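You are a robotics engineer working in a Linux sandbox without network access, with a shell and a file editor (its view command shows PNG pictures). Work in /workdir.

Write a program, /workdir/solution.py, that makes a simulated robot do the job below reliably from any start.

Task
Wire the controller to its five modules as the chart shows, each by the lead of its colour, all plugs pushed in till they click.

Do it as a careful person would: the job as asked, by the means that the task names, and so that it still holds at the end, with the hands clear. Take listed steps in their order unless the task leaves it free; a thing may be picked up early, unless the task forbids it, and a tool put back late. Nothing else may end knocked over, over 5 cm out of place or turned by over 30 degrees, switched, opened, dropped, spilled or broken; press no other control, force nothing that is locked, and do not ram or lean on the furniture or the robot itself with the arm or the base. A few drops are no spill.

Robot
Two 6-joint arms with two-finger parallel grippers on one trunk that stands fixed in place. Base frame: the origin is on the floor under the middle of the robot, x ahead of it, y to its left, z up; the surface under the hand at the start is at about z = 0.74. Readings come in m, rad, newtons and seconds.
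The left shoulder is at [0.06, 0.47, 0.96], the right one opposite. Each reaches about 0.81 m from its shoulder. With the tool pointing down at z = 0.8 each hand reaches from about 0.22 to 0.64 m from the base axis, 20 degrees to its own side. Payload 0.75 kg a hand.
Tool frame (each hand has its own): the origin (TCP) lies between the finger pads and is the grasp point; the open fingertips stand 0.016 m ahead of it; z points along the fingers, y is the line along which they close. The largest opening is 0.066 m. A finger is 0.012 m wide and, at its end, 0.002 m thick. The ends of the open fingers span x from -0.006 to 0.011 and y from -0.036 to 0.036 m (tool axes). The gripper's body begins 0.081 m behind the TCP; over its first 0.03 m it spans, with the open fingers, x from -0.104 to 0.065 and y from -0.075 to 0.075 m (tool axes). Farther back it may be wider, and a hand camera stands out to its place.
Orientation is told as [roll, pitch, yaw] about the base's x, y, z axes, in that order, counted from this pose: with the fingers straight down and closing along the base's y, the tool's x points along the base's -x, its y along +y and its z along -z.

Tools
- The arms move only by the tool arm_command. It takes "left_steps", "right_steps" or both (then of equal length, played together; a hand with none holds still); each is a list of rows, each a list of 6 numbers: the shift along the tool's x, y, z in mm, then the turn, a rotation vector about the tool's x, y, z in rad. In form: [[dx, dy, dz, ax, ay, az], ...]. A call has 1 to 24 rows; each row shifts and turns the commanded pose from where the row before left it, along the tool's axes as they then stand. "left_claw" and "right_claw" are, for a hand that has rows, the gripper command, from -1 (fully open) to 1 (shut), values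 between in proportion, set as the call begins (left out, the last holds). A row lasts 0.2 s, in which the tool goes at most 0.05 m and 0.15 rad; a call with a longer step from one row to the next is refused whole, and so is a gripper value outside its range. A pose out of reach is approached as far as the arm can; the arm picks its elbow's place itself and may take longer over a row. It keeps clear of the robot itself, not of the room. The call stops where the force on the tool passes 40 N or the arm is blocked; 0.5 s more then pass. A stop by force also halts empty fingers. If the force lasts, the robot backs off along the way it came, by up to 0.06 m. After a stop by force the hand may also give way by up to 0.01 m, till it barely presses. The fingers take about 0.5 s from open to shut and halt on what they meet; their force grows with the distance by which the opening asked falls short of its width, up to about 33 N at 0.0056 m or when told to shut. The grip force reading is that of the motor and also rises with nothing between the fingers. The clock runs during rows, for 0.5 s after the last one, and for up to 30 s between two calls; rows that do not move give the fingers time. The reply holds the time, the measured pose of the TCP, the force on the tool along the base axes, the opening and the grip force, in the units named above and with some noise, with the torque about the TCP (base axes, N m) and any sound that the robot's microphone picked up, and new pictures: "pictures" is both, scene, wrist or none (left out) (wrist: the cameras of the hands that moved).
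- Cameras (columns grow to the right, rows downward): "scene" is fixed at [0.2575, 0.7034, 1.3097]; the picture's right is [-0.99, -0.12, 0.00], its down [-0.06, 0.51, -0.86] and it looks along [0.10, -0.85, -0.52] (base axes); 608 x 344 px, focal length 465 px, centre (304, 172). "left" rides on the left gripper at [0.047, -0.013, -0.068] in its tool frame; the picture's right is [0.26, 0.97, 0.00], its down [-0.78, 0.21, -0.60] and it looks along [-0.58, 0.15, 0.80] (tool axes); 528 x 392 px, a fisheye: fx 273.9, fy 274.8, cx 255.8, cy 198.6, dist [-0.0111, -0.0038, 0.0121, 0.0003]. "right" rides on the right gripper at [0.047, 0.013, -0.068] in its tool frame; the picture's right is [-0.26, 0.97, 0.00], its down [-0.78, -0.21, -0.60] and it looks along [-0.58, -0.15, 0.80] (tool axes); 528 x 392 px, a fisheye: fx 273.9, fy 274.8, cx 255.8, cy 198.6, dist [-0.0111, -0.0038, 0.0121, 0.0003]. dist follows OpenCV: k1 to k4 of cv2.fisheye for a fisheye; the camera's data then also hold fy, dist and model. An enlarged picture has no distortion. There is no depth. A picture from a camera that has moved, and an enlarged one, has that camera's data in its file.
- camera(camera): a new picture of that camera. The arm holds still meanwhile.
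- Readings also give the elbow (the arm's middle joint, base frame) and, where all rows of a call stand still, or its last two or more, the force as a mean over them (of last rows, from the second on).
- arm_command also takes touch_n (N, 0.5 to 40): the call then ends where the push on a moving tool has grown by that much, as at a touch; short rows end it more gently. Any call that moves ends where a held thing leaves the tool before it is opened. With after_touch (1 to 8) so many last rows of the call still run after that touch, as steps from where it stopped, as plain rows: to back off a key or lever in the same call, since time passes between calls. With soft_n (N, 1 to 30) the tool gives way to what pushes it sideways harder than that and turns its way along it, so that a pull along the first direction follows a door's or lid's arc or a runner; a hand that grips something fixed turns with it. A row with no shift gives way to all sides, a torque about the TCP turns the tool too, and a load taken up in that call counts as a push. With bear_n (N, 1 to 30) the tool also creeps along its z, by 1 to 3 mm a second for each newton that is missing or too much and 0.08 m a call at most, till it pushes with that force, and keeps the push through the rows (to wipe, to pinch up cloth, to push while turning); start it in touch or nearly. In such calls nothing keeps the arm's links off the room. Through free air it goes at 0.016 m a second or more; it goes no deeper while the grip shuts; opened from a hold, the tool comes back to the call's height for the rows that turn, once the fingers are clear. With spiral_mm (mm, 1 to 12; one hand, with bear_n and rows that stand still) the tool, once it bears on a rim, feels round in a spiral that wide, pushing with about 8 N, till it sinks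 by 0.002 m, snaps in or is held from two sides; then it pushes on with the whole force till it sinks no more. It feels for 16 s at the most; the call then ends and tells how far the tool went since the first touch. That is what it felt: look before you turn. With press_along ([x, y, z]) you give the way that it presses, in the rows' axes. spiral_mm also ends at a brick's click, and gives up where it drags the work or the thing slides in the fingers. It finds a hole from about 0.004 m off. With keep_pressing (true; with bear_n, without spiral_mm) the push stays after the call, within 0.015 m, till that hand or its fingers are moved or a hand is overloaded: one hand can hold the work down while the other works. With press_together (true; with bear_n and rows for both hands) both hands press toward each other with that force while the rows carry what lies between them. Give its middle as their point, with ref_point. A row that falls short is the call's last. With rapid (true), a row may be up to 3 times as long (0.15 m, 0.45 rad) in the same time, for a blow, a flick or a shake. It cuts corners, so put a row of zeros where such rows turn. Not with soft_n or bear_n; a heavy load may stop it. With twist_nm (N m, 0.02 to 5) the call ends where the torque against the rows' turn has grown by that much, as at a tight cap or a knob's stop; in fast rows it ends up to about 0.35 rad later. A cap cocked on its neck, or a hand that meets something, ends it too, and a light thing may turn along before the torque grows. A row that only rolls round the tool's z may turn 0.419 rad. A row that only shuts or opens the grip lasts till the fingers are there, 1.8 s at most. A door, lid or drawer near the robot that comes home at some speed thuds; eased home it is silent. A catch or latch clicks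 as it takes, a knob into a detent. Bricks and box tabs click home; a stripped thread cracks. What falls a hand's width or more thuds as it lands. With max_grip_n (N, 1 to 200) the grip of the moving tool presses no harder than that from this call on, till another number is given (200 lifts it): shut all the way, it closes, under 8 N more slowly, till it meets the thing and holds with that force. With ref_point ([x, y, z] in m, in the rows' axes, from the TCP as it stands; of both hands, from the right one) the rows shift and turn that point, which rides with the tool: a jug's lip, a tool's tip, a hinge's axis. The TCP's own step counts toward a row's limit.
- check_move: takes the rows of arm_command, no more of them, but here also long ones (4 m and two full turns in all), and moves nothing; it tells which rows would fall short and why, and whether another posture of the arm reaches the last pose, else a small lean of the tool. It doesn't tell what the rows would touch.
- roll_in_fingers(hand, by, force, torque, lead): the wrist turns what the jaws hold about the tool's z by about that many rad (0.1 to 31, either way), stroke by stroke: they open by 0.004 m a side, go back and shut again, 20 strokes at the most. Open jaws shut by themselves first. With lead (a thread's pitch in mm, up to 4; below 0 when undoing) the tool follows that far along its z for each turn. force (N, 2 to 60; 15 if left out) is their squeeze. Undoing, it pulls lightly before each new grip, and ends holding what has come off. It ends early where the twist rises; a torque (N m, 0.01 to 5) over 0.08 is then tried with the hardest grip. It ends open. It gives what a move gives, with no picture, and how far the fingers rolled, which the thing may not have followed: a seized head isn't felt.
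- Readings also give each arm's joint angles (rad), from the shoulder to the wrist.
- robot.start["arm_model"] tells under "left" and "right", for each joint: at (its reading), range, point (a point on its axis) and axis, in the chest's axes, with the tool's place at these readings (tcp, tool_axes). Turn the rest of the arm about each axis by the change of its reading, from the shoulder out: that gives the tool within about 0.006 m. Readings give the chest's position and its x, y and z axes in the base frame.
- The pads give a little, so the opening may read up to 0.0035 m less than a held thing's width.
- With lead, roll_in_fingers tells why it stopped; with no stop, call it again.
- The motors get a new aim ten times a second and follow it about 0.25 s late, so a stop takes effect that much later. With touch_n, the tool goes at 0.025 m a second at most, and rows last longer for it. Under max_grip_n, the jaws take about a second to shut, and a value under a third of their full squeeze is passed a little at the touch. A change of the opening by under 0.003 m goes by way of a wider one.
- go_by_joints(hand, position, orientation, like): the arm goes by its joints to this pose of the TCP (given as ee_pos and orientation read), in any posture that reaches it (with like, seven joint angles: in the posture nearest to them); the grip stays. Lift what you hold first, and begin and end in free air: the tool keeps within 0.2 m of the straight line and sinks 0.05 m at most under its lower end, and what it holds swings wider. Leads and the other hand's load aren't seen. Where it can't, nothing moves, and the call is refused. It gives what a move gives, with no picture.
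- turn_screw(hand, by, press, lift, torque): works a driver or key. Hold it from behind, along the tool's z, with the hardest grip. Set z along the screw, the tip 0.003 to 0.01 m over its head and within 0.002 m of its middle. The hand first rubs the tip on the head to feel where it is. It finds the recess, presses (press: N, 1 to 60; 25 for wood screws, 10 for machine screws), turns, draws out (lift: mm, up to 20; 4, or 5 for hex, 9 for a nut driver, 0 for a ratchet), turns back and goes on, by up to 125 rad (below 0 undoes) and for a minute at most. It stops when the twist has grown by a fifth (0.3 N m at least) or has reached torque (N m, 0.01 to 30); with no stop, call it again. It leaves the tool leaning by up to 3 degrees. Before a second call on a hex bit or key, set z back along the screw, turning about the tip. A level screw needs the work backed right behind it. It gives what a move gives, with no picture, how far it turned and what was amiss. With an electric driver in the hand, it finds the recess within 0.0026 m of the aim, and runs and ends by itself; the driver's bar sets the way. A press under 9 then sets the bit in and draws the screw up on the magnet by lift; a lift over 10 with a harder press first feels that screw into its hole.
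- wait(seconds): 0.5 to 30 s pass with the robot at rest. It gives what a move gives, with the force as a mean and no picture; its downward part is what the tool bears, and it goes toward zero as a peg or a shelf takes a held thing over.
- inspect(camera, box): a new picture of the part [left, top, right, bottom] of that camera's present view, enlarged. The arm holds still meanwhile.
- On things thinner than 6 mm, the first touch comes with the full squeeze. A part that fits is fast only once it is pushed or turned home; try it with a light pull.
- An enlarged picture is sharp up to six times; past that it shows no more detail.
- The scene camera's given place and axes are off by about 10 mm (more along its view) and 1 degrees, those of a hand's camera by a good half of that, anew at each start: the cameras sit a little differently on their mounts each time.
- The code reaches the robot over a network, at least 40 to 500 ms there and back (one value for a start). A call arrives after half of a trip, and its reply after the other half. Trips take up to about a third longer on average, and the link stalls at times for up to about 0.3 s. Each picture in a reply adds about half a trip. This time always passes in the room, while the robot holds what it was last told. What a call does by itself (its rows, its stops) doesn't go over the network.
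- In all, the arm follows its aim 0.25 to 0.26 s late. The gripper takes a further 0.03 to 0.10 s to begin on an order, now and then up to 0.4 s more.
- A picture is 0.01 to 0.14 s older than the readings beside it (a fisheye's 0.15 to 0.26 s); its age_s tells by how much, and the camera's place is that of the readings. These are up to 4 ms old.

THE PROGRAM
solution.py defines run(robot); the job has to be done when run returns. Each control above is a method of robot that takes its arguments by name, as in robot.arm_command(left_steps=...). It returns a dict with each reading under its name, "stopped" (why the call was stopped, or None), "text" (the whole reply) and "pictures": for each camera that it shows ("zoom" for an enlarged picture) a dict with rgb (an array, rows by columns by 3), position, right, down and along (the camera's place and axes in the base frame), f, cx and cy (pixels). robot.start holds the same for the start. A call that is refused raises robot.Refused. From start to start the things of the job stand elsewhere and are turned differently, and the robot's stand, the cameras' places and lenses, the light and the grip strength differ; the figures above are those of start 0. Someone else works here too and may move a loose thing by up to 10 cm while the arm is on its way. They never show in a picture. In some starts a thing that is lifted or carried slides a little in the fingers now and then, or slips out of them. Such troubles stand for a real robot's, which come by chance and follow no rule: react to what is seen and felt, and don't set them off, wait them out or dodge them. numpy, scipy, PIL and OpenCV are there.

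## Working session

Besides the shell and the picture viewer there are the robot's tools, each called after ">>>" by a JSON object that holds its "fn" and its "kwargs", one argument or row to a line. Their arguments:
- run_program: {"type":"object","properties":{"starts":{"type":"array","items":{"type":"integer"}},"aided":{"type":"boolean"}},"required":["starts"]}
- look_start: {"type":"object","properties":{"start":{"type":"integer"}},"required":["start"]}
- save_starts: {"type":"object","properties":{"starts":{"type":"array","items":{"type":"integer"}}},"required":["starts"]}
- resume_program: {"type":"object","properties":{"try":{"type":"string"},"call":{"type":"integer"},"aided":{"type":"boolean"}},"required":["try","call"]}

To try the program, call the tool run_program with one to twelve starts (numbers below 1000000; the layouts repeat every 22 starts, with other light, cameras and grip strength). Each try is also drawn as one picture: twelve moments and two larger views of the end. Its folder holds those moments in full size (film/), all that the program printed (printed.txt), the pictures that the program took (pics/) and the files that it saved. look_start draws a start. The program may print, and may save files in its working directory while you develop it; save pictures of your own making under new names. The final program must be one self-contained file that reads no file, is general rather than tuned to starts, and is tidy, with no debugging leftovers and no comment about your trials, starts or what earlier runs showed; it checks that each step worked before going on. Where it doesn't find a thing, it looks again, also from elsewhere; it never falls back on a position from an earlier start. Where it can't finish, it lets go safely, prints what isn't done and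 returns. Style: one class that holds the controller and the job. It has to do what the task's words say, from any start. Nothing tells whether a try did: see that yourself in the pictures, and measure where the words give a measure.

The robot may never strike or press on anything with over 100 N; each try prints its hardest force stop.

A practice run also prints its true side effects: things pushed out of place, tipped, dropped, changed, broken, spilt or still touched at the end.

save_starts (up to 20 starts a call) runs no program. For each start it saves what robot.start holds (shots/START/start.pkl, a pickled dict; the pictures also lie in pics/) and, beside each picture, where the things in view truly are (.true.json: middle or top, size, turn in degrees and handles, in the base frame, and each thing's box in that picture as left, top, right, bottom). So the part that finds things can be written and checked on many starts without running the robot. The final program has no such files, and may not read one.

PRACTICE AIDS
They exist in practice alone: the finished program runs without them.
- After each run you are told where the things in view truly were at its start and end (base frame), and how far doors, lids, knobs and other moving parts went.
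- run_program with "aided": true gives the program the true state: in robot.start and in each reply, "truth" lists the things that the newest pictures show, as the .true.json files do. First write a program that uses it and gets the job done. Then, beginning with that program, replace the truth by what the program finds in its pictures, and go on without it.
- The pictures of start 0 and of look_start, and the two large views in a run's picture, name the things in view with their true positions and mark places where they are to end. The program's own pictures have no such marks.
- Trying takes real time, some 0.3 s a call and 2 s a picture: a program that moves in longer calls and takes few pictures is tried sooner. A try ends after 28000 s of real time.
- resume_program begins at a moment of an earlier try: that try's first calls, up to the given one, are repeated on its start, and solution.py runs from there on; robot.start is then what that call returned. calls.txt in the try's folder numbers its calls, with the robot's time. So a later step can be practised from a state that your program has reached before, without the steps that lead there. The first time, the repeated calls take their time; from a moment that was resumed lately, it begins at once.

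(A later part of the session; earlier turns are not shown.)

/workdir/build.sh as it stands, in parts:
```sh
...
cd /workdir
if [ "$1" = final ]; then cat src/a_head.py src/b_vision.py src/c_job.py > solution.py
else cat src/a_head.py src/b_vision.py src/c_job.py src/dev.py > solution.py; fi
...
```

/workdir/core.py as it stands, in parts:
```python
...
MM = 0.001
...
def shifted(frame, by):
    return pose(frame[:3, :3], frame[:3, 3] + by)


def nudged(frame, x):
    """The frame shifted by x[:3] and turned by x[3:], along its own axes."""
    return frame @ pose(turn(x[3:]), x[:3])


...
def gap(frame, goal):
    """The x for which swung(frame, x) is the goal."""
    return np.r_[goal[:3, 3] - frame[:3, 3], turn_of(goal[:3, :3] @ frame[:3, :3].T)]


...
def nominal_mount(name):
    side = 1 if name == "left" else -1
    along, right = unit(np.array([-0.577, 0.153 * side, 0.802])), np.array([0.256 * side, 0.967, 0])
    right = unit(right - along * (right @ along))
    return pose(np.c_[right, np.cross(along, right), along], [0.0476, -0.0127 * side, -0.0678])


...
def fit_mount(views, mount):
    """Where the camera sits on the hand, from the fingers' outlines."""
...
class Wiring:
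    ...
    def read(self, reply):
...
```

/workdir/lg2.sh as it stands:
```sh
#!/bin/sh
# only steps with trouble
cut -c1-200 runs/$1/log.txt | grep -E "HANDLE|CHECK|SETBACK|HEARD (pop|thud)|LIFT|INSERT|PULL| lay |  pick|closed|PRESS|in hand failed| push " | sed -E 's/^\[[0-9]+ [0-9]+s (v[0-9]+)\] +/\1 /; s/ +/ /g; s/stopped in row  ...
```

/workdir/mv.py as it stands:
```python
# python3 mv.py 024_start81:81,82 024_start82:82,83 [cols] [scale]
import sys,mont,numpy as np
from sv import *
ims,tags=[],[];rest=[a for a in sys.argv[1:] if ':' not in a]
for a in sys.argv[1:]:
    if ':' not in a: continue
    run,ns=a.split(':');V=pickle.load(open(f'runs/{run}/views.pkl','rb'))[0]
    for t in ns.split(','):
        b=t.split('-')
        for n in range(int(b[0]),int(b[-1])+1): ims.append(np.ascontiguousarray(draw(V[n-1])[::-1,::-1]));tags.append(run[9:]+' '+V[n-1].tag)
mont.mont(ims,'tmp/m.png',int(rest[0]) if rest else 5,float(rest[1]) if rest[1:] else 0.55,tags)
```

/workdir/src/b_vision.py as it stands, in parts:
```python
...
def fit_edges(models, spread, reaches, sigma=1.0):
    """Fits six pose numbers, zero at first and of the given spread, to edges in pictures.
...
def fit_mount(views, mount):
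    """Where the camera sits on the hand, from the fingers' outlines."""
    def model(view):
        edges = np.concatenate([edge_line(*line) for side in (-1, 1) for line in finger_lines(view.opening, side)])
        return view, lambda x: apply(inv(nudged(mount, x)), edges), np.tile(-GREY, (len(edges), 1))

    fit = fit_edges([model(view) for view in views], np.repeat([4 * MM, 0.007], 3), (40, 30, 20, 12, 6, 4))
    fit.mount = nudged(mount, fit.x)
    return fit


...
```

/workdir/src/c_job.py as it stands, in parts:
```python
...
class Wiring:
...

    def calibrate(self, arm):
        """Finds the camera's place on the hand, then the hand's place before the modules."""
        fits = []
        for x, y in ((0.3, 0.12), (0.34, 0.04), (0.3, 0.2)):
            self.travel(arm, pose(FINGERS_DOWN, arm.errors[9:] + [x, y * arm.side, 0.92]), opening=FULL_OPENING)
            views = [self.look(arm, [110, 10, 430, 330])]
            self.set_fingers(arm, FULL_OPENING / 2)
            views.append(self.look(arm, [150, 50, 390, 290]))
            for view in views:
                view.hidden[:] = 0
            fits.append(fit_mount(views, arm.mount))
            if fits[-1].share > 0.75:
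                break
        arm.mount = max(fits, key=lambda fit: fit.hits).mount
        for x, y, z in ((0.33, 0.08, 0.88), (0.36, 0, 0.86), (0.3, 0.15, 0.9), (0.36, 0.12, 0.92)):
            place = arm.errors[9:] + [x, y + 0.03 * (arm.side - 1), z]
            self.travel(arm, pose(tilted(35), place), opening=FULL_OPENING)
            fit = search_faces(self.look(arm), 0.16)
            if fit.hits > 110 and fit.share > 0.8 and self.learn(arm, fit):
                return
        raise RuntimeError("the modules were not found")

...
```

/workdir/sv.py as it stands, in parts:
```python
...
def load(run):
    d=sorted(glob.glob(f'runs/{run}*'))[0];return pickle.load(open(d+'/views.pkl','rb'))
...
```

```bash
cd /workdir; for s in 108 88; do echo "== $s"; ./lg2.sh 028_start$s all; done
```

```text
== 108

v14 white (-94,-91;-8) 2 s 0 pick left 20 LIFT (-130,-100;0) INSERT SENSOR 0.....
v24 white (-129,-87;-60) 1 s 0 pick left 20 INSERT IN1 0....
v34 black (-153,-235;-2) 2 s 0 pick right 20 closed 0.0 v36 SETBACK the fingers did not close on the plug alone
v40 black (-157,-236;-2) 2 s 1 pick right 20 closed 0.0 v42 SETBACK the fingers did not close on the plug alone
v46 red (-93,5;3) 2 s 0 pick left 20 LIFT (-130,-120;0) INSERT OUT2 -12....
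v56 red (-159,-100;-28) 1 s 0 pick right 20 closed 0.0 v58 SETBACK the fingers did not close on the plug alone
v62 red (-160,-103;-30) 1 s 1 pick right 28 closed 0.0 v64 SETBACK the fingers did not close on the plug alone
v68 red (-159,-101;-31) 1 s 2 PULL closed 0.0
v73 red (-157,-98;-30) 1 s 3 pick right 20 closed 0.0 v75 SETBACK the fingers did not close on the plug alone
v89 CHECK lost set() strays [('red', np.float64(-0.2))]
v89 unplug red (-15,-40,40 yaw 0) pick left 20 v90 HEARD pop lay (-110,-40;0)
v101 CHECK lost set() strays []
v105 red (-158,-102;-41) 2 s 0 pick right 20 closed 0.0 v107 SETBACK the fingers did not close on the plug alone
v111 red (-108,-43;-10) 2 s 1 pick left 20 LIFT (-190,-120;0) INSERT OUT2 -12.....
v121 red (-187,-119;-49) 1 s 0 pick right 20 closed 0.0 v123 SETBACK the fingers did not close on the plug alone
v127 red (-188,-121;-49) 1 s 1 pick right 28 closed 0.0 v129 SETBACK the fingers did not close on the plug alone
v133 red (-188,-119;-49) 1 s 2 PULL closed 0.0
v138 red (-187,-119;-49) 1 s 3 pick right 20 closed 0.0 v140 SETBACK the fingers did not close on the plug alone
v154 CHECK lost set() strays [('red', np.float64(-0.2))]
v154 unplug red (-15,-40,40 yaw 0) pick left 20 v155 HEARD pop lay (-110,-40;0)
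v166 CHECK lost set() strays []
v170 red (-187,-121;-60) 2 s 0 pick right 20 closed 0.0 v172 SETBACK the fingers did not close on the plug alone
v176 red (-188,-122;-60) 2 s 1 pick right 20 closed 0.0 v178 SETBACK the fingers did not close on the plug alone
v182 yellow (-96,212;-22) 2 s 0 pick left 16 LIFT (-120,-100;0) INSERT OUT1 0.....
v192 yellow (-116,-95;-12) 1 s 0 pick right 20 closed 0.0 v194 SETBACK the fingers did not close on the plug alone
v198 yellow (-117,-96;-11) 1 s 1 pick right 28 closed 0.0 v200 SETBACK the fingers did not close on the plug alone
v204 yellow (-116,-94;-12) 1 s 2 PULL closed 0.0
v209 yellow (-116,-95;-12) 1 s 3 pick right 20 closed 0.0 v211 SETBACK the fingers did not close on the plug alone
== 88

v10 white (-131,-188;-1) 2 s 0 pick right 20 LIFT (-210,-10;0) lay (-160,-150;0)
v17 white (-207,-22;43) 2 s 0 pick left 20 LIFT (-180,-70;0) INSERT SENSOR 0....
v28 white (-214,-69;-77) 1 s 0 pick left 20 in hand failed [3, 3, 4, 6, 4, 3] 0.0135 v31 SETBACK the plug does not sit in the fingers as it should lay (-240,-20;-75)
v35 white (-246,-20;-60) 1 s 1 pick left 16 in hand failed [14, 15, 14, 14, 10, 10] 0.0135 v38 SETBACK the plug does not sit in the fingers as it should lay (-240,10;-15)
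v42 white (-243,8;-39) 1 s 2 PULL closed 0.0114
v47 white (-253,21;-38) 1 s 3 pick left 16 in hand failed [10, 10, 9, 4, 11, 8] 0.0135 v50 SETBACK the plug does not sit in the fingers as it should lay (-240,130;-15)
v64 CHECK lost set() strays [('white', np.float64(-3.1))]
v64 unplug white (-12,150,41 yaw 0) pick left 20 v65 HEARD pop lay (-100,180;15)
v76 CHECK lost set() strays []
v80 white (-89,173;41) 2 s 0 pick left 20 closed 0.0123 in hand failed [4, 6, 7, 7, 5, 7] 0.0123 v84 SETBACK the plug does not sit in the fingers as it should lay (-110,210;30)
v88 white (-254,131;-24) 2 s 1 pick left 8 LIFT (-150,210;0) lay (-90,250;0)
v95 white (-179,209;-81) 2 s 1 pick left 20 LIFT (-180,-60;0) INSERT SENSOR 0.....
v106 white (-225,-63;-41) 1 s 0 pick left 20 in hand failed [8, 10, 8, 4, 8, 8] 0.0135 v109 SETBACK the plug does not sit in the fingers as it should lay (-240,0;-15)
v113 white (-232,-3;-52) 1 s 1 pick left 16 in hand failed [10, 10, 10, 11, 10, 10] 0.0135 v116 SETBACK the plug does not sit in the fingers as it should lay (-180,-50;-30)
v120 white (-179,-52;-41) 1 s 2 PULL v121 SETBACK the plug is out of reach
v125 white (-180,-52;-40) 1 s 3 pick left 20 in hand failed [12, 12, 12, 11, 8, 11] 0.0135 v128 SETBACK the plug does not sit in the fingers as it should lay (-200,-60;-45)
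v142 CHECK lost set() strays [('white', np.float64(-3.2))]
v142 unplug white (-12,150,41 yaw 0) pick left 20 v143 HEARD pop lay (-100,180;0)
v154 CHECK lost set() strays []
v158 white (-212,-59;-38) 2 s 0 pick left 20 LIFT (-230,70;0) INSERT SENSOR 0....
v168 white (-261,108;-169) 1 s 0 pick left 20 INSERT IN1 0.....
v178 black (-59,-97;0) 2 s 0 pick right 20 LIFT (-180,-50;0) INSERT VALVE 0....
v188 black (-224,-32;121) 1 s 0 pick right 20 INSERT OUT3 12....
v198 red (-114,6;58) 2 s 0 pick left 20 LIFT (-130,-70;0) INSERT OUT2 -24.....
v208 red (-128,-74;-28) 1 s 0 pick right 20 INSERT MOTOR 0....
v219 yellow (-58,124;-10) 2 s 0 pick left 20 LIFT (-160,-70;0) INSERT OUT1 -12.....
v230 yellow (-91,-119;-39) 1 s 0 pick right 20 INSERT LAMP 0 v241 SETBACK something holds the plug back lay (-140,-250;-15) v241 HEARD pop
v251 CHECK lost {'VALVE'} strays []
v255 yellow (-123,-271;-40) 1 s 1 pick right 28 closed 0.003 v257 SETBACK the fingers did not close on the plug alone
v261 black (-51,-272;-31) 1 s 0 pick right 20 in hand failed [29, 23, 28, 22, 14, 21] 0.0135 v264 SETBACK a cable has caught on the plug lay (-150,-300;-45) v264 HEARD pop
v274 CHECK lost {'MOTOR'} strays []
v278 black (-154,-299;-59) 1 s 1 pick right 28 in hand failed [26, 25, 25, 25, 15, 14] 0.0135 v281 SETBACK a cable has caught on the plug lay (-120,-250;-30)
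v285 red (-58,-263;3) 1 s 0 pick right 20 INSERT MOTOR 0....
v295 black (-122,-249;-30) 1 s 2 PULL closed 0.0072
v300 black (-169,-229;-32) 1 s 3 pick right 20 INSERT VALVE 0....
v311 yellow (-7,-173;-42) 1 s 2 PULL v311 SETBACK the plug is out of reach
v315 yellow (-8,-173;-42) 1 s 3 PULL v315 SETBACK the plug is out of reach
```

```bash
cd /workdir && for s in 90 93 95 99 100 102 106; do echo "== $s"; ./lg2.sh 028_start$s; done
```

```text
== 90
v52 red (-72,-84;-19) 2 s 0 pick left 20 in hand failed [24, 24, 23, 19, 13, 16] 0.0132 v55 SETBACK a cable has caught on the plug lay (-130,-60;0)
v59 red (-131,-62;10) 2 s 1 pick left 20 in hand failed [26, 26, 26, 25, 10, 12] 0.0134 v62 SETBACK a cable has caught on the plug lay (-150,-100;0)
v66 yellow (-52,152;-21) 2 s 0 pick left 20 in hand failed [20, 4, 20, 20, 4, 15] 0.0132 v69 SETBACK a cable has caught on the plug lay (-100,180;-15)
v73 yellow (-101,177;-13) 2 s 1 pick left 20 v74 SETBACK the plug is out of reach
v99 red (-147,-105;-13) 2 s 2 PULL closed 0.007
v115 red (-116,-89;-66) 1 s 0 pick left 20 v116 SETBACK the plug is out of reach
v132 yellow (-101,177;-12) 2 s 2 PULL closed 0.0029 v133 HEARD pop
v143 CHECK lost {'BUTTON'} strays []
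v158 yellow (-38,203;-22) 2 s 3 PULL v158 SETBACK the plug is out of reach
v162 yellow (-148,178;-13) 2 s 4 pick left 16 in hand failed [28, 28, 28, 29, 12, 14] 0.0134 v165 SETBACK a cable has caught on the plug lay (-130,220;0) v165 HEARD pop, pop
v175 CHECK lost {'BUTTON', 'IN 2'} strays []
v200 yellow (-129,189;-14) 2 s 5 pick left 16 in hand failed [4, 2, 11, 18, 6, 15] 0.012 v203 SETBACK the plug does not sit in the fingers as it should lay (-140,230;0)
v207 yellow (-85,182;13) 2 s 6 PULL closed 0.0072
v212 yellow (-128,173;21) 2 s 7 pick left 20 LIFT (-160,-110;0) INSERT OUT1 0.................. v227 SETBACK the plug did not click lay (-130,0;0)

== 93
v83 yellow (-86,-161;177) 1 s 0 pick right 8 v85 SETBACK the plug is out of reach
v89 yellow (-88,-160;-130) 1 s 1 PULL v89 SETBACK the plug is out of reach
v93 yellow (-94,-160;-139) 1 s 2 PULL v93 SETBACK the plug is out of reach
v97 yellow (-92,-163;-139) 1 s 3 pick right -30 v99 SETBACK the plug is not under the fingers
v113 CHECK lost set() strays [('yellow', np.float64(-1.0))]
v113 unplug yellow (-14,0,40 yaw 0) pick left 20 v114 HEARD pop lay (-110,-40;0)

== 95
v77 red (-84,-78;0) 2 s 0 pick right 20 in hand failed [28, 29, 28, 18, 15, 23] 0.0134 v80 SETBACK a cable has caught on the plug lay (-140,-70;0)
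v84 red (-141,-70;2) 2 s 1 pick right 20 in hand failed [31, 31, 31, 13, 18, 15] 0.0134 v87 SETBACK a cable has caught on the plug lay (-150,-110;0)
v112 red (-151,-107;-2) 2 s 2 PULL closed 0.0062
v117 red (-141,-109;-2) 2 s 3 pick right 28 in hand failed [25, 24, 24, 15, 15, 9] 0.0134 v120 SETBACK a cable has caught on the plug lay (-70,-110;0)

== 99
v29 white (-222,36;-71) 1 s 0 pick left 20 in hand failed [9, 6, 9, 8, 5, 2] 0.0133 v32 SETBACK the plug does not sit in the fingers as it should lay (-180,30;-60)
v36 white (-173,24;-80) 1 s 1 pick left 28 v37 SETBACK the plug is out of reach
v41 white (-175,26;-72) 1 s 2 PULL closed 0.0022
v46 white (-206,53;-33) 1 s 3 pick left 20 INSERT IN1 0 v54 SETBACK the socket is not in sight lay (-170,20;0)
v68 CHECK lost set() strays [('white', np.float64(-1.3))]
v68 unplug white (-14,151,41 yaw 0) pick left 20 v69 HEARD pop in hand failed [16, 16, 14, 15, 16, 14] 0.0133 v70 SETBACK the plug does not sit in the fingers as it should lay (-190,60;-30)
v84 white (-193,43;-3) 2 s 1 pick left 20 LIFT (-180,80;0) INSERT SENSOR 0 v93 SETBACK something holds the plug back lay (-140,200;0)
v127 red (-87,-97,9 yaw -164) 1 s 0 pick right 0 in hand failed [9, 10, 14, 7, 10, 6] 0.0133 v132 SETBACK the plug does not sit in the fingers as it should lay (-130,-110;-75)
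v136 red (-129,-111;-160) 1 s 1 pick right 28 v137 SETBACK the plug is out of reach
v141 red (-130,-110;-150) 1 s 2 PULL v142 SETBACK the plug is out of reach
v146 red (-129,-111;-151) 1 s 3 pick right 16 in hand failed [12, 10, 12, 5, 14, 10] 0.0133 v149 SETBACK the plug does not sit in the fingers as it should lay (-80,-140;-90)
v163 CHECK lost set() strays [('red', np.float64(-0.3))]
v163 unplug red (-15,-40,41 yaw -0) pick right 20 v164 HEARD pop lay (-110,-40;0)
v239 white (-131,233;-24) 2 s 2 PULL closed 0.0

== 100
v80 yellow (-111,198;-34) 2 s 0 pick left 20 LIFT (-130,-20;0) INSERT OUT1 -24....... v87 SETBACK : the force on the tool passed its limit at 48 N (th lay (-120,0;0)
v91 yellow (-119,8;39) 2 s 1 pick right 20 LIFT (-160,-60;0) INSERT LAMP 0 v99 SETBACK the socket is not in sight lay (-140,-240;0)
v126 yellow (-256,-67;82) 2 s 2 PULL closed 0.0066
v131 yellow (-119,-241;9) 2 s 3 pick right 28 v132 SETBACK the plug is out of reach

== 102
v30 white (-126,-127;8) 2 s 0 pick left 28 LIFT (-130,-80;0) INSERT SENSOR 0 in hand failed [16, 16, 14, 10, 14, 14] 0.0134 v36 SETBACK the plug does not sit in the fingers as it should lay (-110,120;0)
v40 white (-105,117,9 yaw 11) 2 s 1 pick left 20 LIFT (-180,-30;0) INSERT SENSOR 0 v46 SETBACK the plug has swivelled in the fingers lay (-70,130;0)
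v113 white (-237,-24;-83) 2 s 2 PULL closed 0.0
v118 white (-68,133;7) 2 s 3 pick left 28 in hand failed [8, 9, 9, 5, 9, 8] 0.0139 v121 SETBACK the plug does not sit in the fingers as it should lay (-130,130;15)
v125 white (-239,-22;-90) 2 s 4 pick left 16 LIFT (-130,30;0) INSERT SENSOR 0... v131 SETBACK : the force on the tool passed its limit at 42 N (t lay (-140,210;15)
v135 white (-224,11;-102) 2 s 5 pick left 16 in hand failed [10, 4, 11, 4, 11, 8] 0.0134 v138 SETBACK the plug does not sit in the fingers as it should lay (-190,10;-90)
v142 white (-132,204;48) 2 s 6 PULL closed 0.0067
v147 white (-195,9;-79) 2 s 7 pick left 20 v148 SETBACK the plug is not where it was seen

== 106
v106 yellow (-140,-94;-42) 1 s 0 pick right 20 INSERT LAMP 0......... in hand failed [15, 7, 14, 13, 10, 15] 0.0136 v114 SETBACK the plug does not sit in the fingers as it should lay (-140,-250;-15)
```

```bash
cd /workdir && head -12 runs/028_start108/log.txt | cut -c1-200; grep -n -A8 "HANDLE black" runs/028_start108/log.txt | head -12 | cut -c1-160; python3 - <<'E'
import pickle,numpy as np
np.set_printoptions(precision=1,suppress=True)
from core import *
for s in (108,106,89):
    V,A=pickle.load(open(f'runs/028_start{s}/views.pkl','rb'))
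    for a in A: print(s,a.name,gap(nominal_mount(a.name),a.mount)*1000,a.errors*1000,len(a.sightings))
E
python3 mv.py 028_start108:1,2,3,4,5,6,35,36 4 0.7
```

```text
[8 12s v3]    learn left True 263 1.0 [ 10.  -28.1   0. ] [ 3.8  0.4 -0.4]
[23 35s v10]    learn right True 186 1.0 [ 22.5 -47.8  -8.1] [-4.7  1.3  2. ]
[25 39s v11]    learn right False 59 1.0 [  4.9 -11.9   2. ] [0.9 3.2 2. ]
[27 42s v12]    learn right True 178 0.99 [-4.4  0.8 -2.7] [-0.5  1.3  0.4]
[32 53s v14]    learn left False 53 1.0 [ 0.  -0.1  0.6] [-0.1  0.3 -0.1]
[32 53s v14] SURVEY b(-143,-235,8 yaw -2)0.93 b(-154,-183,7 yaw -6)0.87 g(-128,41,7 yaw 1)1.03 g(-130,95,7 yaw 1)1.03 r(-93,5,7 yaw 3)1.01 r(-88,-48,7 yaw 3)0.95 w(-94,-91,7 yaw -8)0.99 w(-101,-145,8 
[32 53s v14] HANDLE white (-94,-91,7 yaw -8) 2 s 0
[32 53s v14]   pick left 20
[35 61s v15]    approach (-94,-93,10 yaw -8) 13 51
[39 68s v16]    approach (-95,-91,9 yaw -7) 0 52
[42 74s v16]    closed 0.0137
[45 78s v17]    held [-2.1 -0.2 14.5] tilt 19.6 [32, 32, 32, 32, 12, 13]
47:[114 220s v34] HANDLE black (-153,-235,8 yaw -2) 2 s 0
48-[114 220s v34]   pick right 20
49-[117 225s v35]    approach (-156,-237,9 yaw -3) 13 50
50-[119 229s v36]    approach (-156,-237,9 yaw -3) 0 49
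51-[121 233s v36]    closed 0.0
52-[121 233s v36] SETBACK the fingers did not close on the plug alone
53-[133 258s v40]    learn left False 32 0.8 [-1.  -0.5  0. ] [ 0.3  0.2 -0.5]
54-[133 258s v40] SURVEY b(-154,-181,7 yaw -2)0.89 b(-157,-236,7 yaw -2)0.88 g(-128,40,7 yaw 1)1.03 r(-93,5,7 yaw 6)0.94 r(-91,-49,7 yaw -3)0.94 y(-118,163,7 ya
55:[133 258s v40] HANDLE black (-157,-236,7 yaw -2) 2 s 1
56-[133 258s v40]   pick right 20
57-[137 267s v41]    approach (-156,-237,10 yaw -3) 13 49
58-[139 270s v42]    approach (-156,-237,9 yaw -4) 0 48
108 left [ 2.5 -2.1 -8.3 -0.2 -2.1  3.8] [  -1.8   -0.     6.3    4.4   43.5  -42.1    1.1   -0.    -0.2 -510.7
  -88.1 -739.4] 20
108 right [-3.3 -1.2 -0.3  1.6  0.1 -4.1] [ -12.1    9.4   12.5   11.5   44.4  -78.6   -1.1    0.     3.2 -507.
  -81.9 -743.2] 20
106 left [-4.6 -1.9 12.7 -6.5  3.4  4.9] [   4.7    3.2   -3.2  -10.4   20.3  -39.3    1.4    0.1    0.5 -518.5
  -89.5 -740.8] 17
106 right [-2.2  2.6 -1.9 -3.8 -1.1  4. ] [   1.5    0.4    1.8   13.   -40.5   51.6    1.2   -0.8   -1.6 -527.4
  -90.2 -740.6] 11
89 left [-5.1  0.3 -0.2 -1.3 -6.7 -0.2] [ -11.7   -1.3    1.2   43.2  -14.7   26.7    3.2    0.3   -0.5 -521.9
 -137.8 -739.8] 20
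89 right [-6.8 -0.6 -1.4 -3.4 -1.7  5.5] [  -8.5   -2.1   -2.4   88.6    6.2   51.2   -0.1    0.4    1.  -513.9
 -154.  -740.7] 3
```

View /workdir/tmp/m.png

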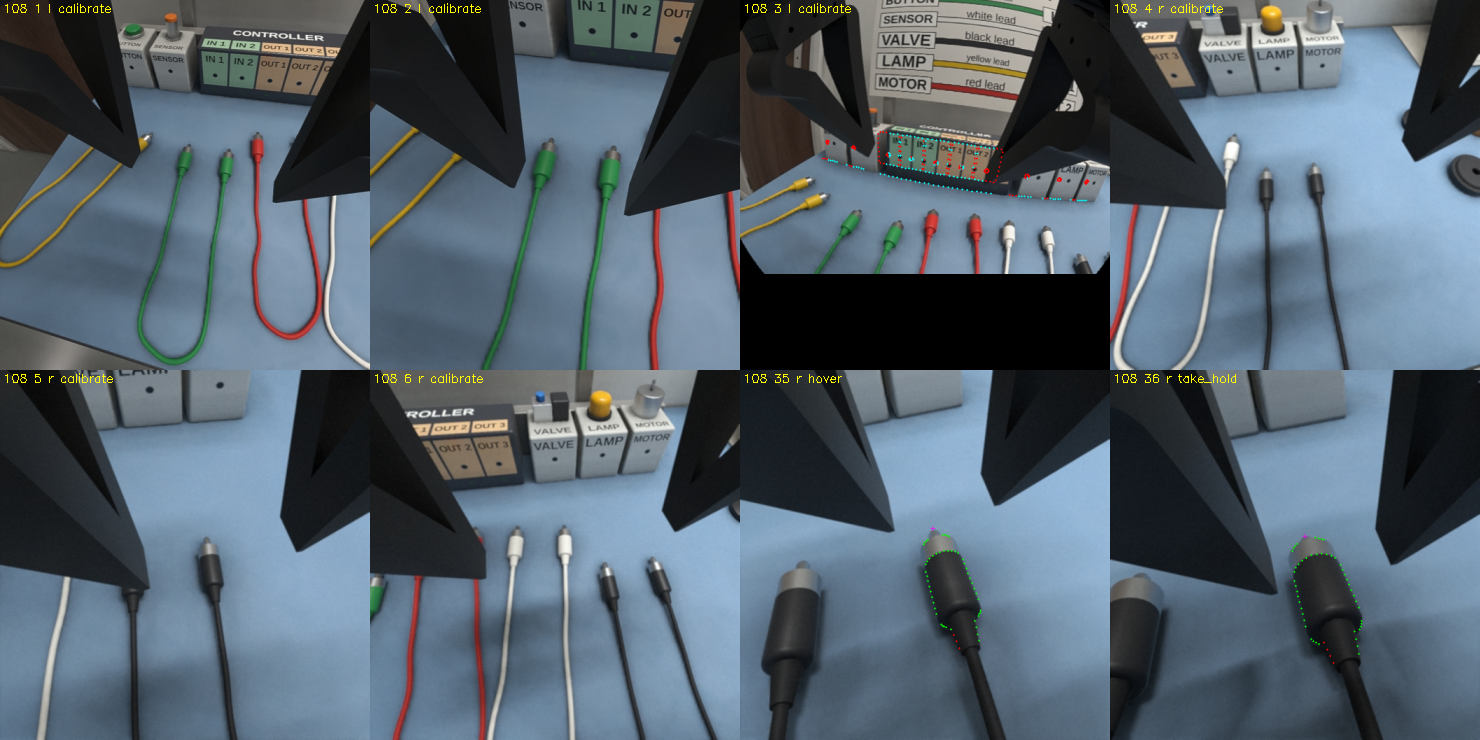

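```bash
cd /workdir && cat > t43.py <<'E'
import pickle,numpy as np,glob,sys
np.set_printoptions(precision=1,suppress=True,linewidth=170)
from core import *
# collect all calibration view pairs
P=[]
for f in sorted(glob.glob('runs/02[0-8]_*/views.pkl')):
    V,A=pickle.load(open(f,'rb'))
    C=[v for v in V[:24] if 'calibrate' in v.tag and v.dist is None]
    for a,b in zip(C[::2],C[1::2]):
        P.append((f.split('/')[1],a.hand,[Record(rgb=np.uint8(v.rgb),f=v.f,fy=v.fy,cx=v.cx,cy=v.cy,dist=None,opening=v.opening,tag=v.tag) for v in (a,b)]))
pickle.dump(P,open('tmp/calib.pkl','wb'));print(len(P))
E
python3 t43.py; cat > t44.py <<'E'
import pickle,numpy as np,glob,sys
np.set_printoptions(precision=1,suppress=True,linewidth=170)
from core import *
P=pickle.load(open('tmp/calib.pkl','rb'));X_=[]
for run,hand,vs in P:
    for v in vs: v.rgb=v.rgb.astype(np.float32); v.hidden=np.zeros(v.rgb.shape[:2],np.uint8)
    f=fit_mount(vs,nominal_mount(hand)); x=gap(nominal_mount(hand),f.mount)*1000
    if f.share<0.85 or abs(x[:3]).max()>11: print(run,hand,vs[0].tag,f.hits,round(f.share,2),x)
    if f.share>0.8: X_.append(x)
print(np.std(X_,0),np.mean(X_,0),np.abs(X_).max(0))
E
python3 t44.py
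```

```text
95
020_start22 right 4 r calibrate 132 0.92 [  6.4   0.8 -11.    0.7  -2.8   0.1]
020_start26 left 1 l calibrate 135 0.94 [  2.9  -4.6 -13.   -3.2  -7.    2.3]
020_start39 left 1 l calibrate 23 0.16 [ 2.8 -2.   0.9  0.7 -0.  -0.4]
021_start4 left 1 l calibrate 59 0.42 [-2.9  2.   0.9 -1.7  0.6 -2.4]
024_start66 right 4 r calibrate 144 1.0 [12.2 -3.8 -8.1 -1.9 -1.2  0.5]
024_start70 left 1 l calibrate 143 0.99 [  1.6   0.5 -12.5  -1.1   1.    7.2]
024_start79 left 1 l calibrate 130 0.98 [-2.   3.5 13.1 -0.4  1.4 -5.7]
024_start79 right 4 r calibrate 144 1.0 [  3.4  -2.2 -14.2   1.2   0.9   0.1]
028_start106 left 1 l calibrate 137 0.99 [-4.6 -1.9 12.7 -6.5  3.4  4.9]
028_start108 right 4 r calibrate 44 0.31 [-3.3 -1.2 -0.3  1.6  0.1 -4.1]
028_start108 right 6 r calibrate 43 0.3 [-3.5 -1.2  0.3  1.5  0.8 -4. ]
028_start108 right 8 r calibrate 43 0.3 [-3.4 -1.2 -0.1  1.1  0.5 -3.8]
028_start95 right 4 r calibrate 134 0.99 [ -2.5  -3.5  13.1 -11.1   3.5  10.8]
028_start99 left 1 l calibrate 60 0.43 [ 0.1  0.5  3.8  0.1  0.3 -4.5]
028_start99 left 3 l calibrate 134 0.99 [-2.5  2.6 12.2 -5.1 -2.6  3.8]
[4.8 3.1 6.1 4.3 2.9 4.8] [-0.3 -0.1 -0.8 -0.5  0.2 -0.3] [12.2  7.8 14.2 11.1  7.5 15.2]
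```

```bash
cd /workdir && python3 - <<'E'
def edit(p, pairs):
    s=open(p).read()
    for a,b in pairs:
        assert s.count(a)==1,(p,s.count(a),a)
        s=s.replace(a,b)
    open(p,'w').write(s)
open('ed.py','w').write('''def edit(p, pairs):
    s=open(p).read()
    for a,b in pairs:
        assert s.count(a)==1,(p,s.count(a),a)
        s=s.replace(a,b)
    open(p,'w').write(s)
''')
edit('src/b_vision.py',[
('''    fit = fit_edges([model(view) for view in views], np.repeat([4 * MM, 0.007], 3), (40, 30, 20, 12, 6, 4))
    fit.mount = nudged(mount, fit.x)
    return fit
''','''    fit = fit_edges([model(view) for view in views], np.repeat([6 * MM, 0.007], 3), (40, 30, 20, 12, 6, 4))
    fit.mount = nudged(mount, fit.x)
    return fit


def search_mount(views, mount):
    """The best fit of the camera's place from first guesses around the given one, the nearest first."""
    fits = []
    for offset in sorted(itertools.product((0, -8, 8, -16, 16), repeat=3), key=norm):
        fits.append(fit_mount(views, shifted(mount, np.array(offset) * MM)))
        if fits[-1].share > 0.85:
            break
    return max(fits, key=lambda fit: fit.hits)
''')])
E
sh build.sh; cat > t44.py <<'E'
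import pickle,numpy as np,glob,sys,time
np.set_printoptions(precision=1,suppress=True,linewidth=170)
from core import *
P=pickle.load(open('tmp/calib.pkl','rb'));X_=[];S=[]
for run,hand,vs in P:
    for v in vs: v.rgb=v.rgb.astype(np.float32); v.hidden=np.zeros(v.rgb.shape[:2],np.uint8)
    t=time.time();f=search_mount(vs,nominal_mount(hand)); x=gap(nominal_mount(hand),f.mount)*1000;t=time.time()-t
    if f.share<0.9 or abs(x[:3]).max()>13 or t>0.5: print(run,hand,vs[0].tag,f.hits,round(f.share,2),x,round(t,1))
    if f.share>0.8: X_.append(x)
    S.append(f.share)
print(np.std(X_,0),np.mean(X_,0),np.abs(X_).max(0),np.sort(S)[:20].round(2)*100)
E
OMP_NUM_THREADS=1 python3 t44.py
```

```text
020_start26 left 1 l calibrate 135 0.94 [  2.9  -4.6 -13.1  -3.2  -6.4   2.2] 0.0
020_start41 right 4 r calibrate 122 0.89 [-1.   5.5  1.4 -2.9 -0.8 -4.9] 0.0
024_start79 left 1 l calibrate 130 0.98 [-2.   3.5 13.1 -0.3  1.  -5.6] 0.0
024_start79 right 4 r calibrate 144 1.0 [  3.4  -2.3 -14.3   0.9   1.2  -0.1] 0.0
028_start100 right 4 r calibrate 128 0.89 [10.5  0.  -6.7  6.6 -0.8 -7.5] 0.0
028_start108 right 4 r calibrate 127 0.98 [-8.9 -0.7 15.2  0.4  3.8  1.2] 0.0
028_start108 right 6 r calibrate 129 0.99 [-8.9 -0.8 15.2  0.1  3.9  1. ] 0.0
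028_start108 right 8 r calibrate 130 1.0 [-8.8 -0.8 15.2  0.1  3.7  0.9] 0.0
028_start95 right 4 r calibrate 134 0.99 [ -2.5  -3.5  13.2 -11.6   3.   10.8] 0.0
[5.  3.1 6.7 4.2 3.  4.7] [-0.8 -0.   0.  -0.6  0.3 -0.2] [12.3  7.9 15.2 11.6  7.3 15. ] [89. 89. 91. 92. 92. 92. 93. 93. 93. 94. 94. 94. 94. 95. 95. 95. 96. 96. 96. 96.]
```

```bash
cd /workdir && python3 - <<'E'
from ed import edit
edit('src/c_job.py',[
('''    def calibrate(self, arm):
        """Finds the camera's place on the hand, then the hand's place before the modules."""
        fits = []
        for x, y''','''    def find_mount(self, arm):
        """Finds the camera's place on the hand from two pictures of the fingers."""
        for x, y'''),
('''            fits.append(fit_mount(views, arm.mount))
            if fits[-1].share > 0.75:
                break
        arm.mount = max(fits, key=lambda fit: fit.hits).mount
''','''            fit = search_mount(views, arm.mount)
            if fit.share > 0.75:
                return fit.mount
        raise RuntimeError("the fingers do not show clearly")

    def calibrate(self, arm):
        """Finds the hand's place before the modules."""
        arm.mount = self.find_mount(arm)
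''')])
E
sh build.sh; python3 mv.py 028_start88:31,38,50,84,109,116,128 028_start99:32,70,132,149 028_start102:36,121,138 028_start106:114 5 0.6
```

```text
(no output)
```

View /workdir/tmp/m.png

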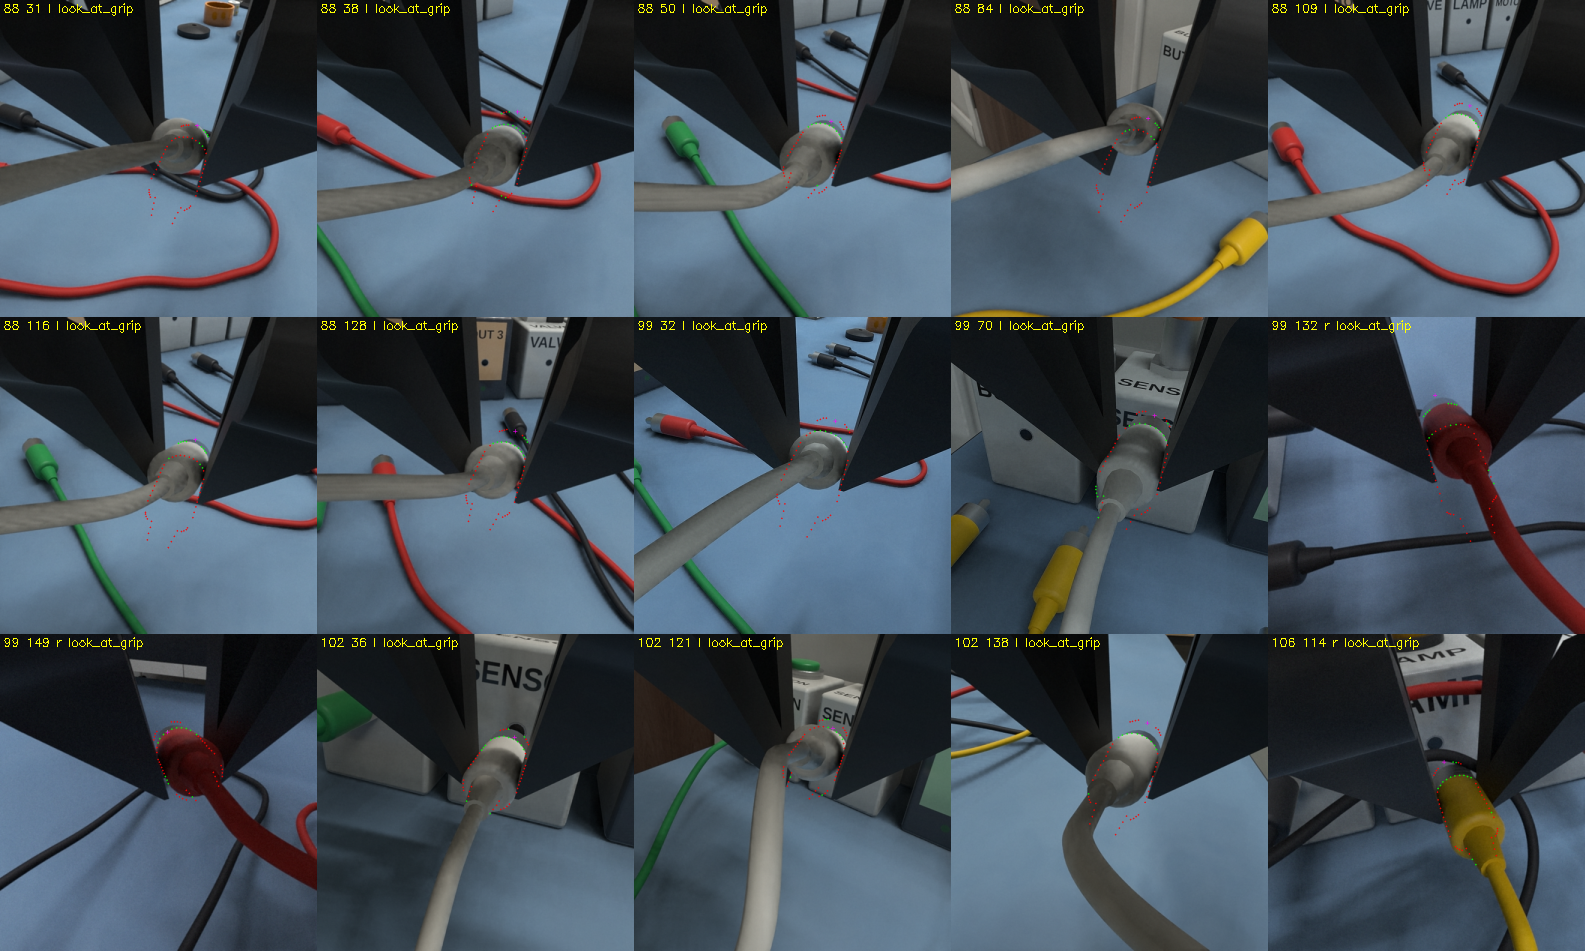

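```bash
cd /workdir && python3 mv.py 028_start88:26,29,30,31,34,36,37,38 028_start99:27,30,31,32 4 0.7; grep -A12 "v28\] HANDLE" runs/028_start88/log.txt | cut -c1-150;  grep -A12 "v35\] HANDLE" runs/028_start88/log.txt | cut -c1-150
```

```text
[105 195s v28] HANDLE white (-214,-69,8 yaw -77) 1 s 0
[105 195s v28]   pick left 20
[109 203s v29]    approach (-212,-69,7 yaw -79) 13 23
[111 206s v30]    approach (-212,-69,7 yaw -79) 0 20
[113 210s v30]    closed 0.0135
[116 213s v31]    in hand failed [3, 3, 4, 6, 4, 3] 0.0135
[116 213s v31] SETBACK the plug does not sit in the fingers as it should
[116 213s v31]   lay (-240,-20,8 yaw -75)
[131 245s v35]    learn left False 31 0.78 [-0.8  0.4 -0.6] [ 0.7  0.  -0.5]
[131 245s v35] SURVEY b(-60,-154,7 yaw 4)0.89 g(-137,49,7 yaw 2)1.03 g(-140,106,8 yaw 9)0.90 r(-81,-41,7 yaw 32)0.95 r(-105,12,7 yaw 17)0.95 w(-246,-2
[131 245s v35] HANDLE white (-246,-20,8 yaw -60) 1 s 1
[131 245s v35]   pick left 16
[134 251s v36]    approach (-245,-20,8 yaw -60) 13 22
[131 245s v35] HANDLE white (-246,-20,8 yaw -60) 1 s 1
[131 245s v35]   pick left 16
[134 251s v36]    approach (-245,-20,8 yaw -60) 13 22
[136 254s v37]    approach (-245,-20,8 yaw -60) 0 25
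[139 260s v37]    closed 0.0135
[142 263s v38]    in hand failed [14, 15, 14, 14, 10, 10] 0.0135
[142 263s v38] SETBACK the plug does not sit in the fingers as it should
[142 263s v38]   lay (-240,10,8 yaw -15)
[150 280s v39]    learn right False 40 1.0 [-0.1 -0.3  1.6] [ 0.1  0.4 -0.2]
[157 294s v42] SURVEY b(-60,-154,8 yaw 4)0.94 b(-58,-97,7 yaw 2)0.93 g(-140,103,7 yaw 1)1.03 g(-137,49,7 yaw 2)1.03 r(-81,-41,7 yaw 32)1.00 r(-105,12,
[157 294s v42] HANDLE white (-243,8,8 yaw -39) 1 s 2
[157 294s v42]   PULL
[160 300s v43]    approach (-242,10,8 yaw -46) 0 22
```

View /workdir/tmp/m.png

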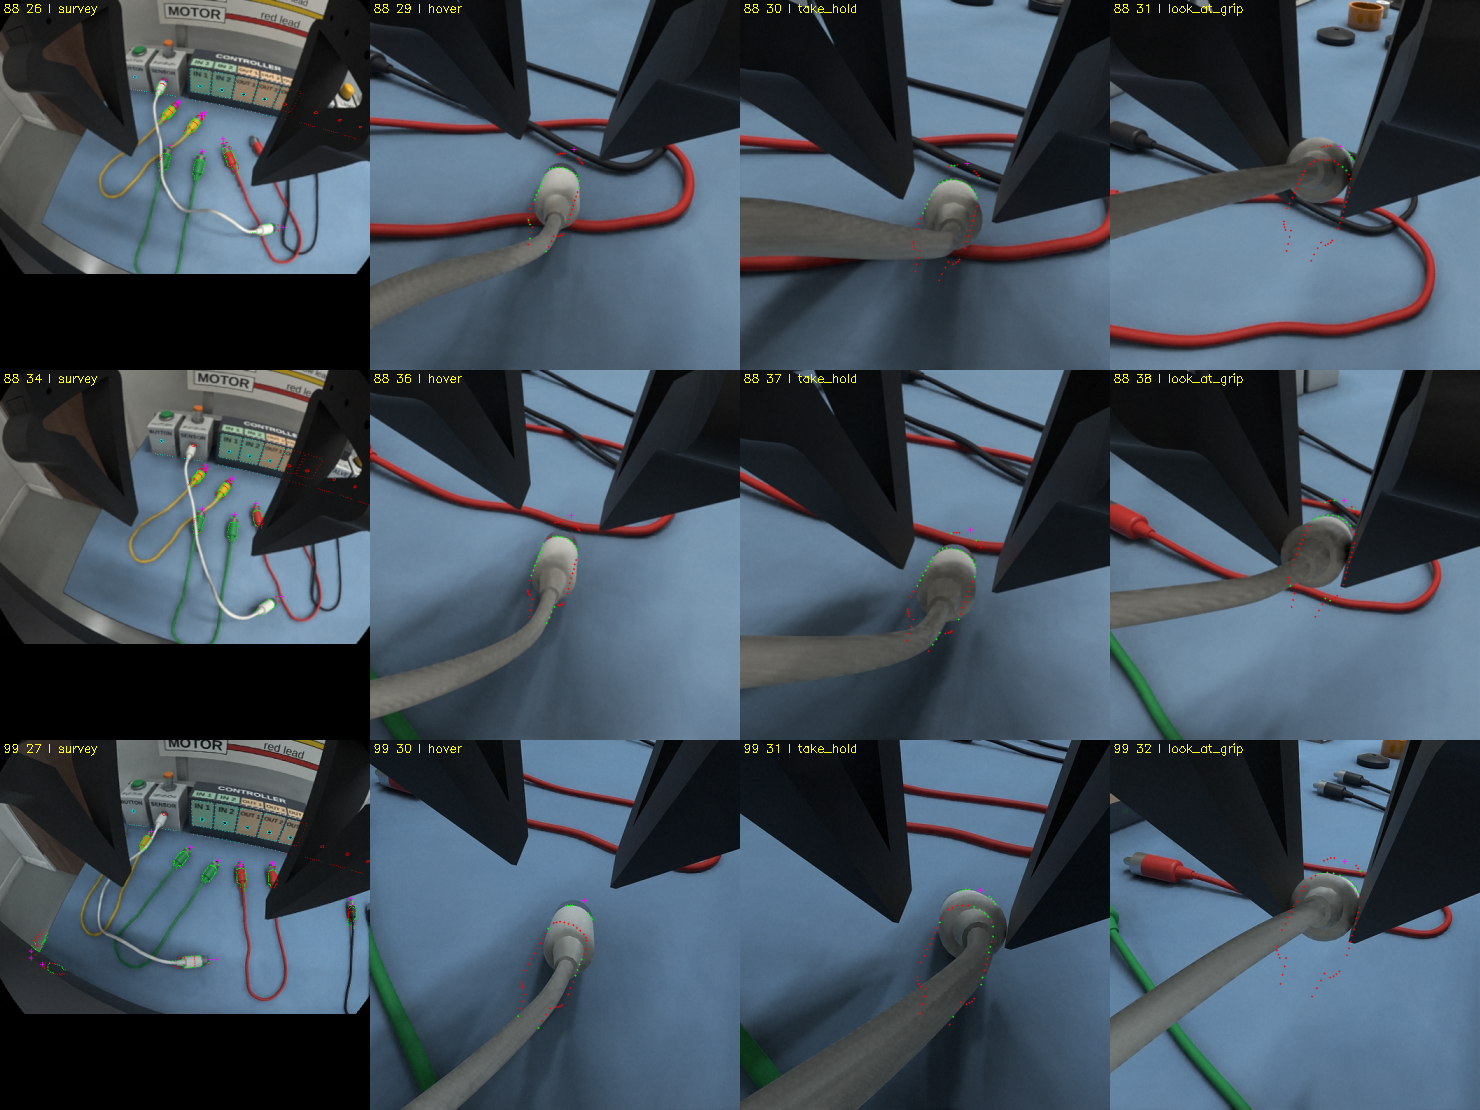

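```bash
cd /workdir && python3 mv.py 028_start90:53,55,60,62,67,69,163,165 028_start95:78,80,85,87,118,120 028_start88:264,281 4 0.6
```

```text
(no output)
```

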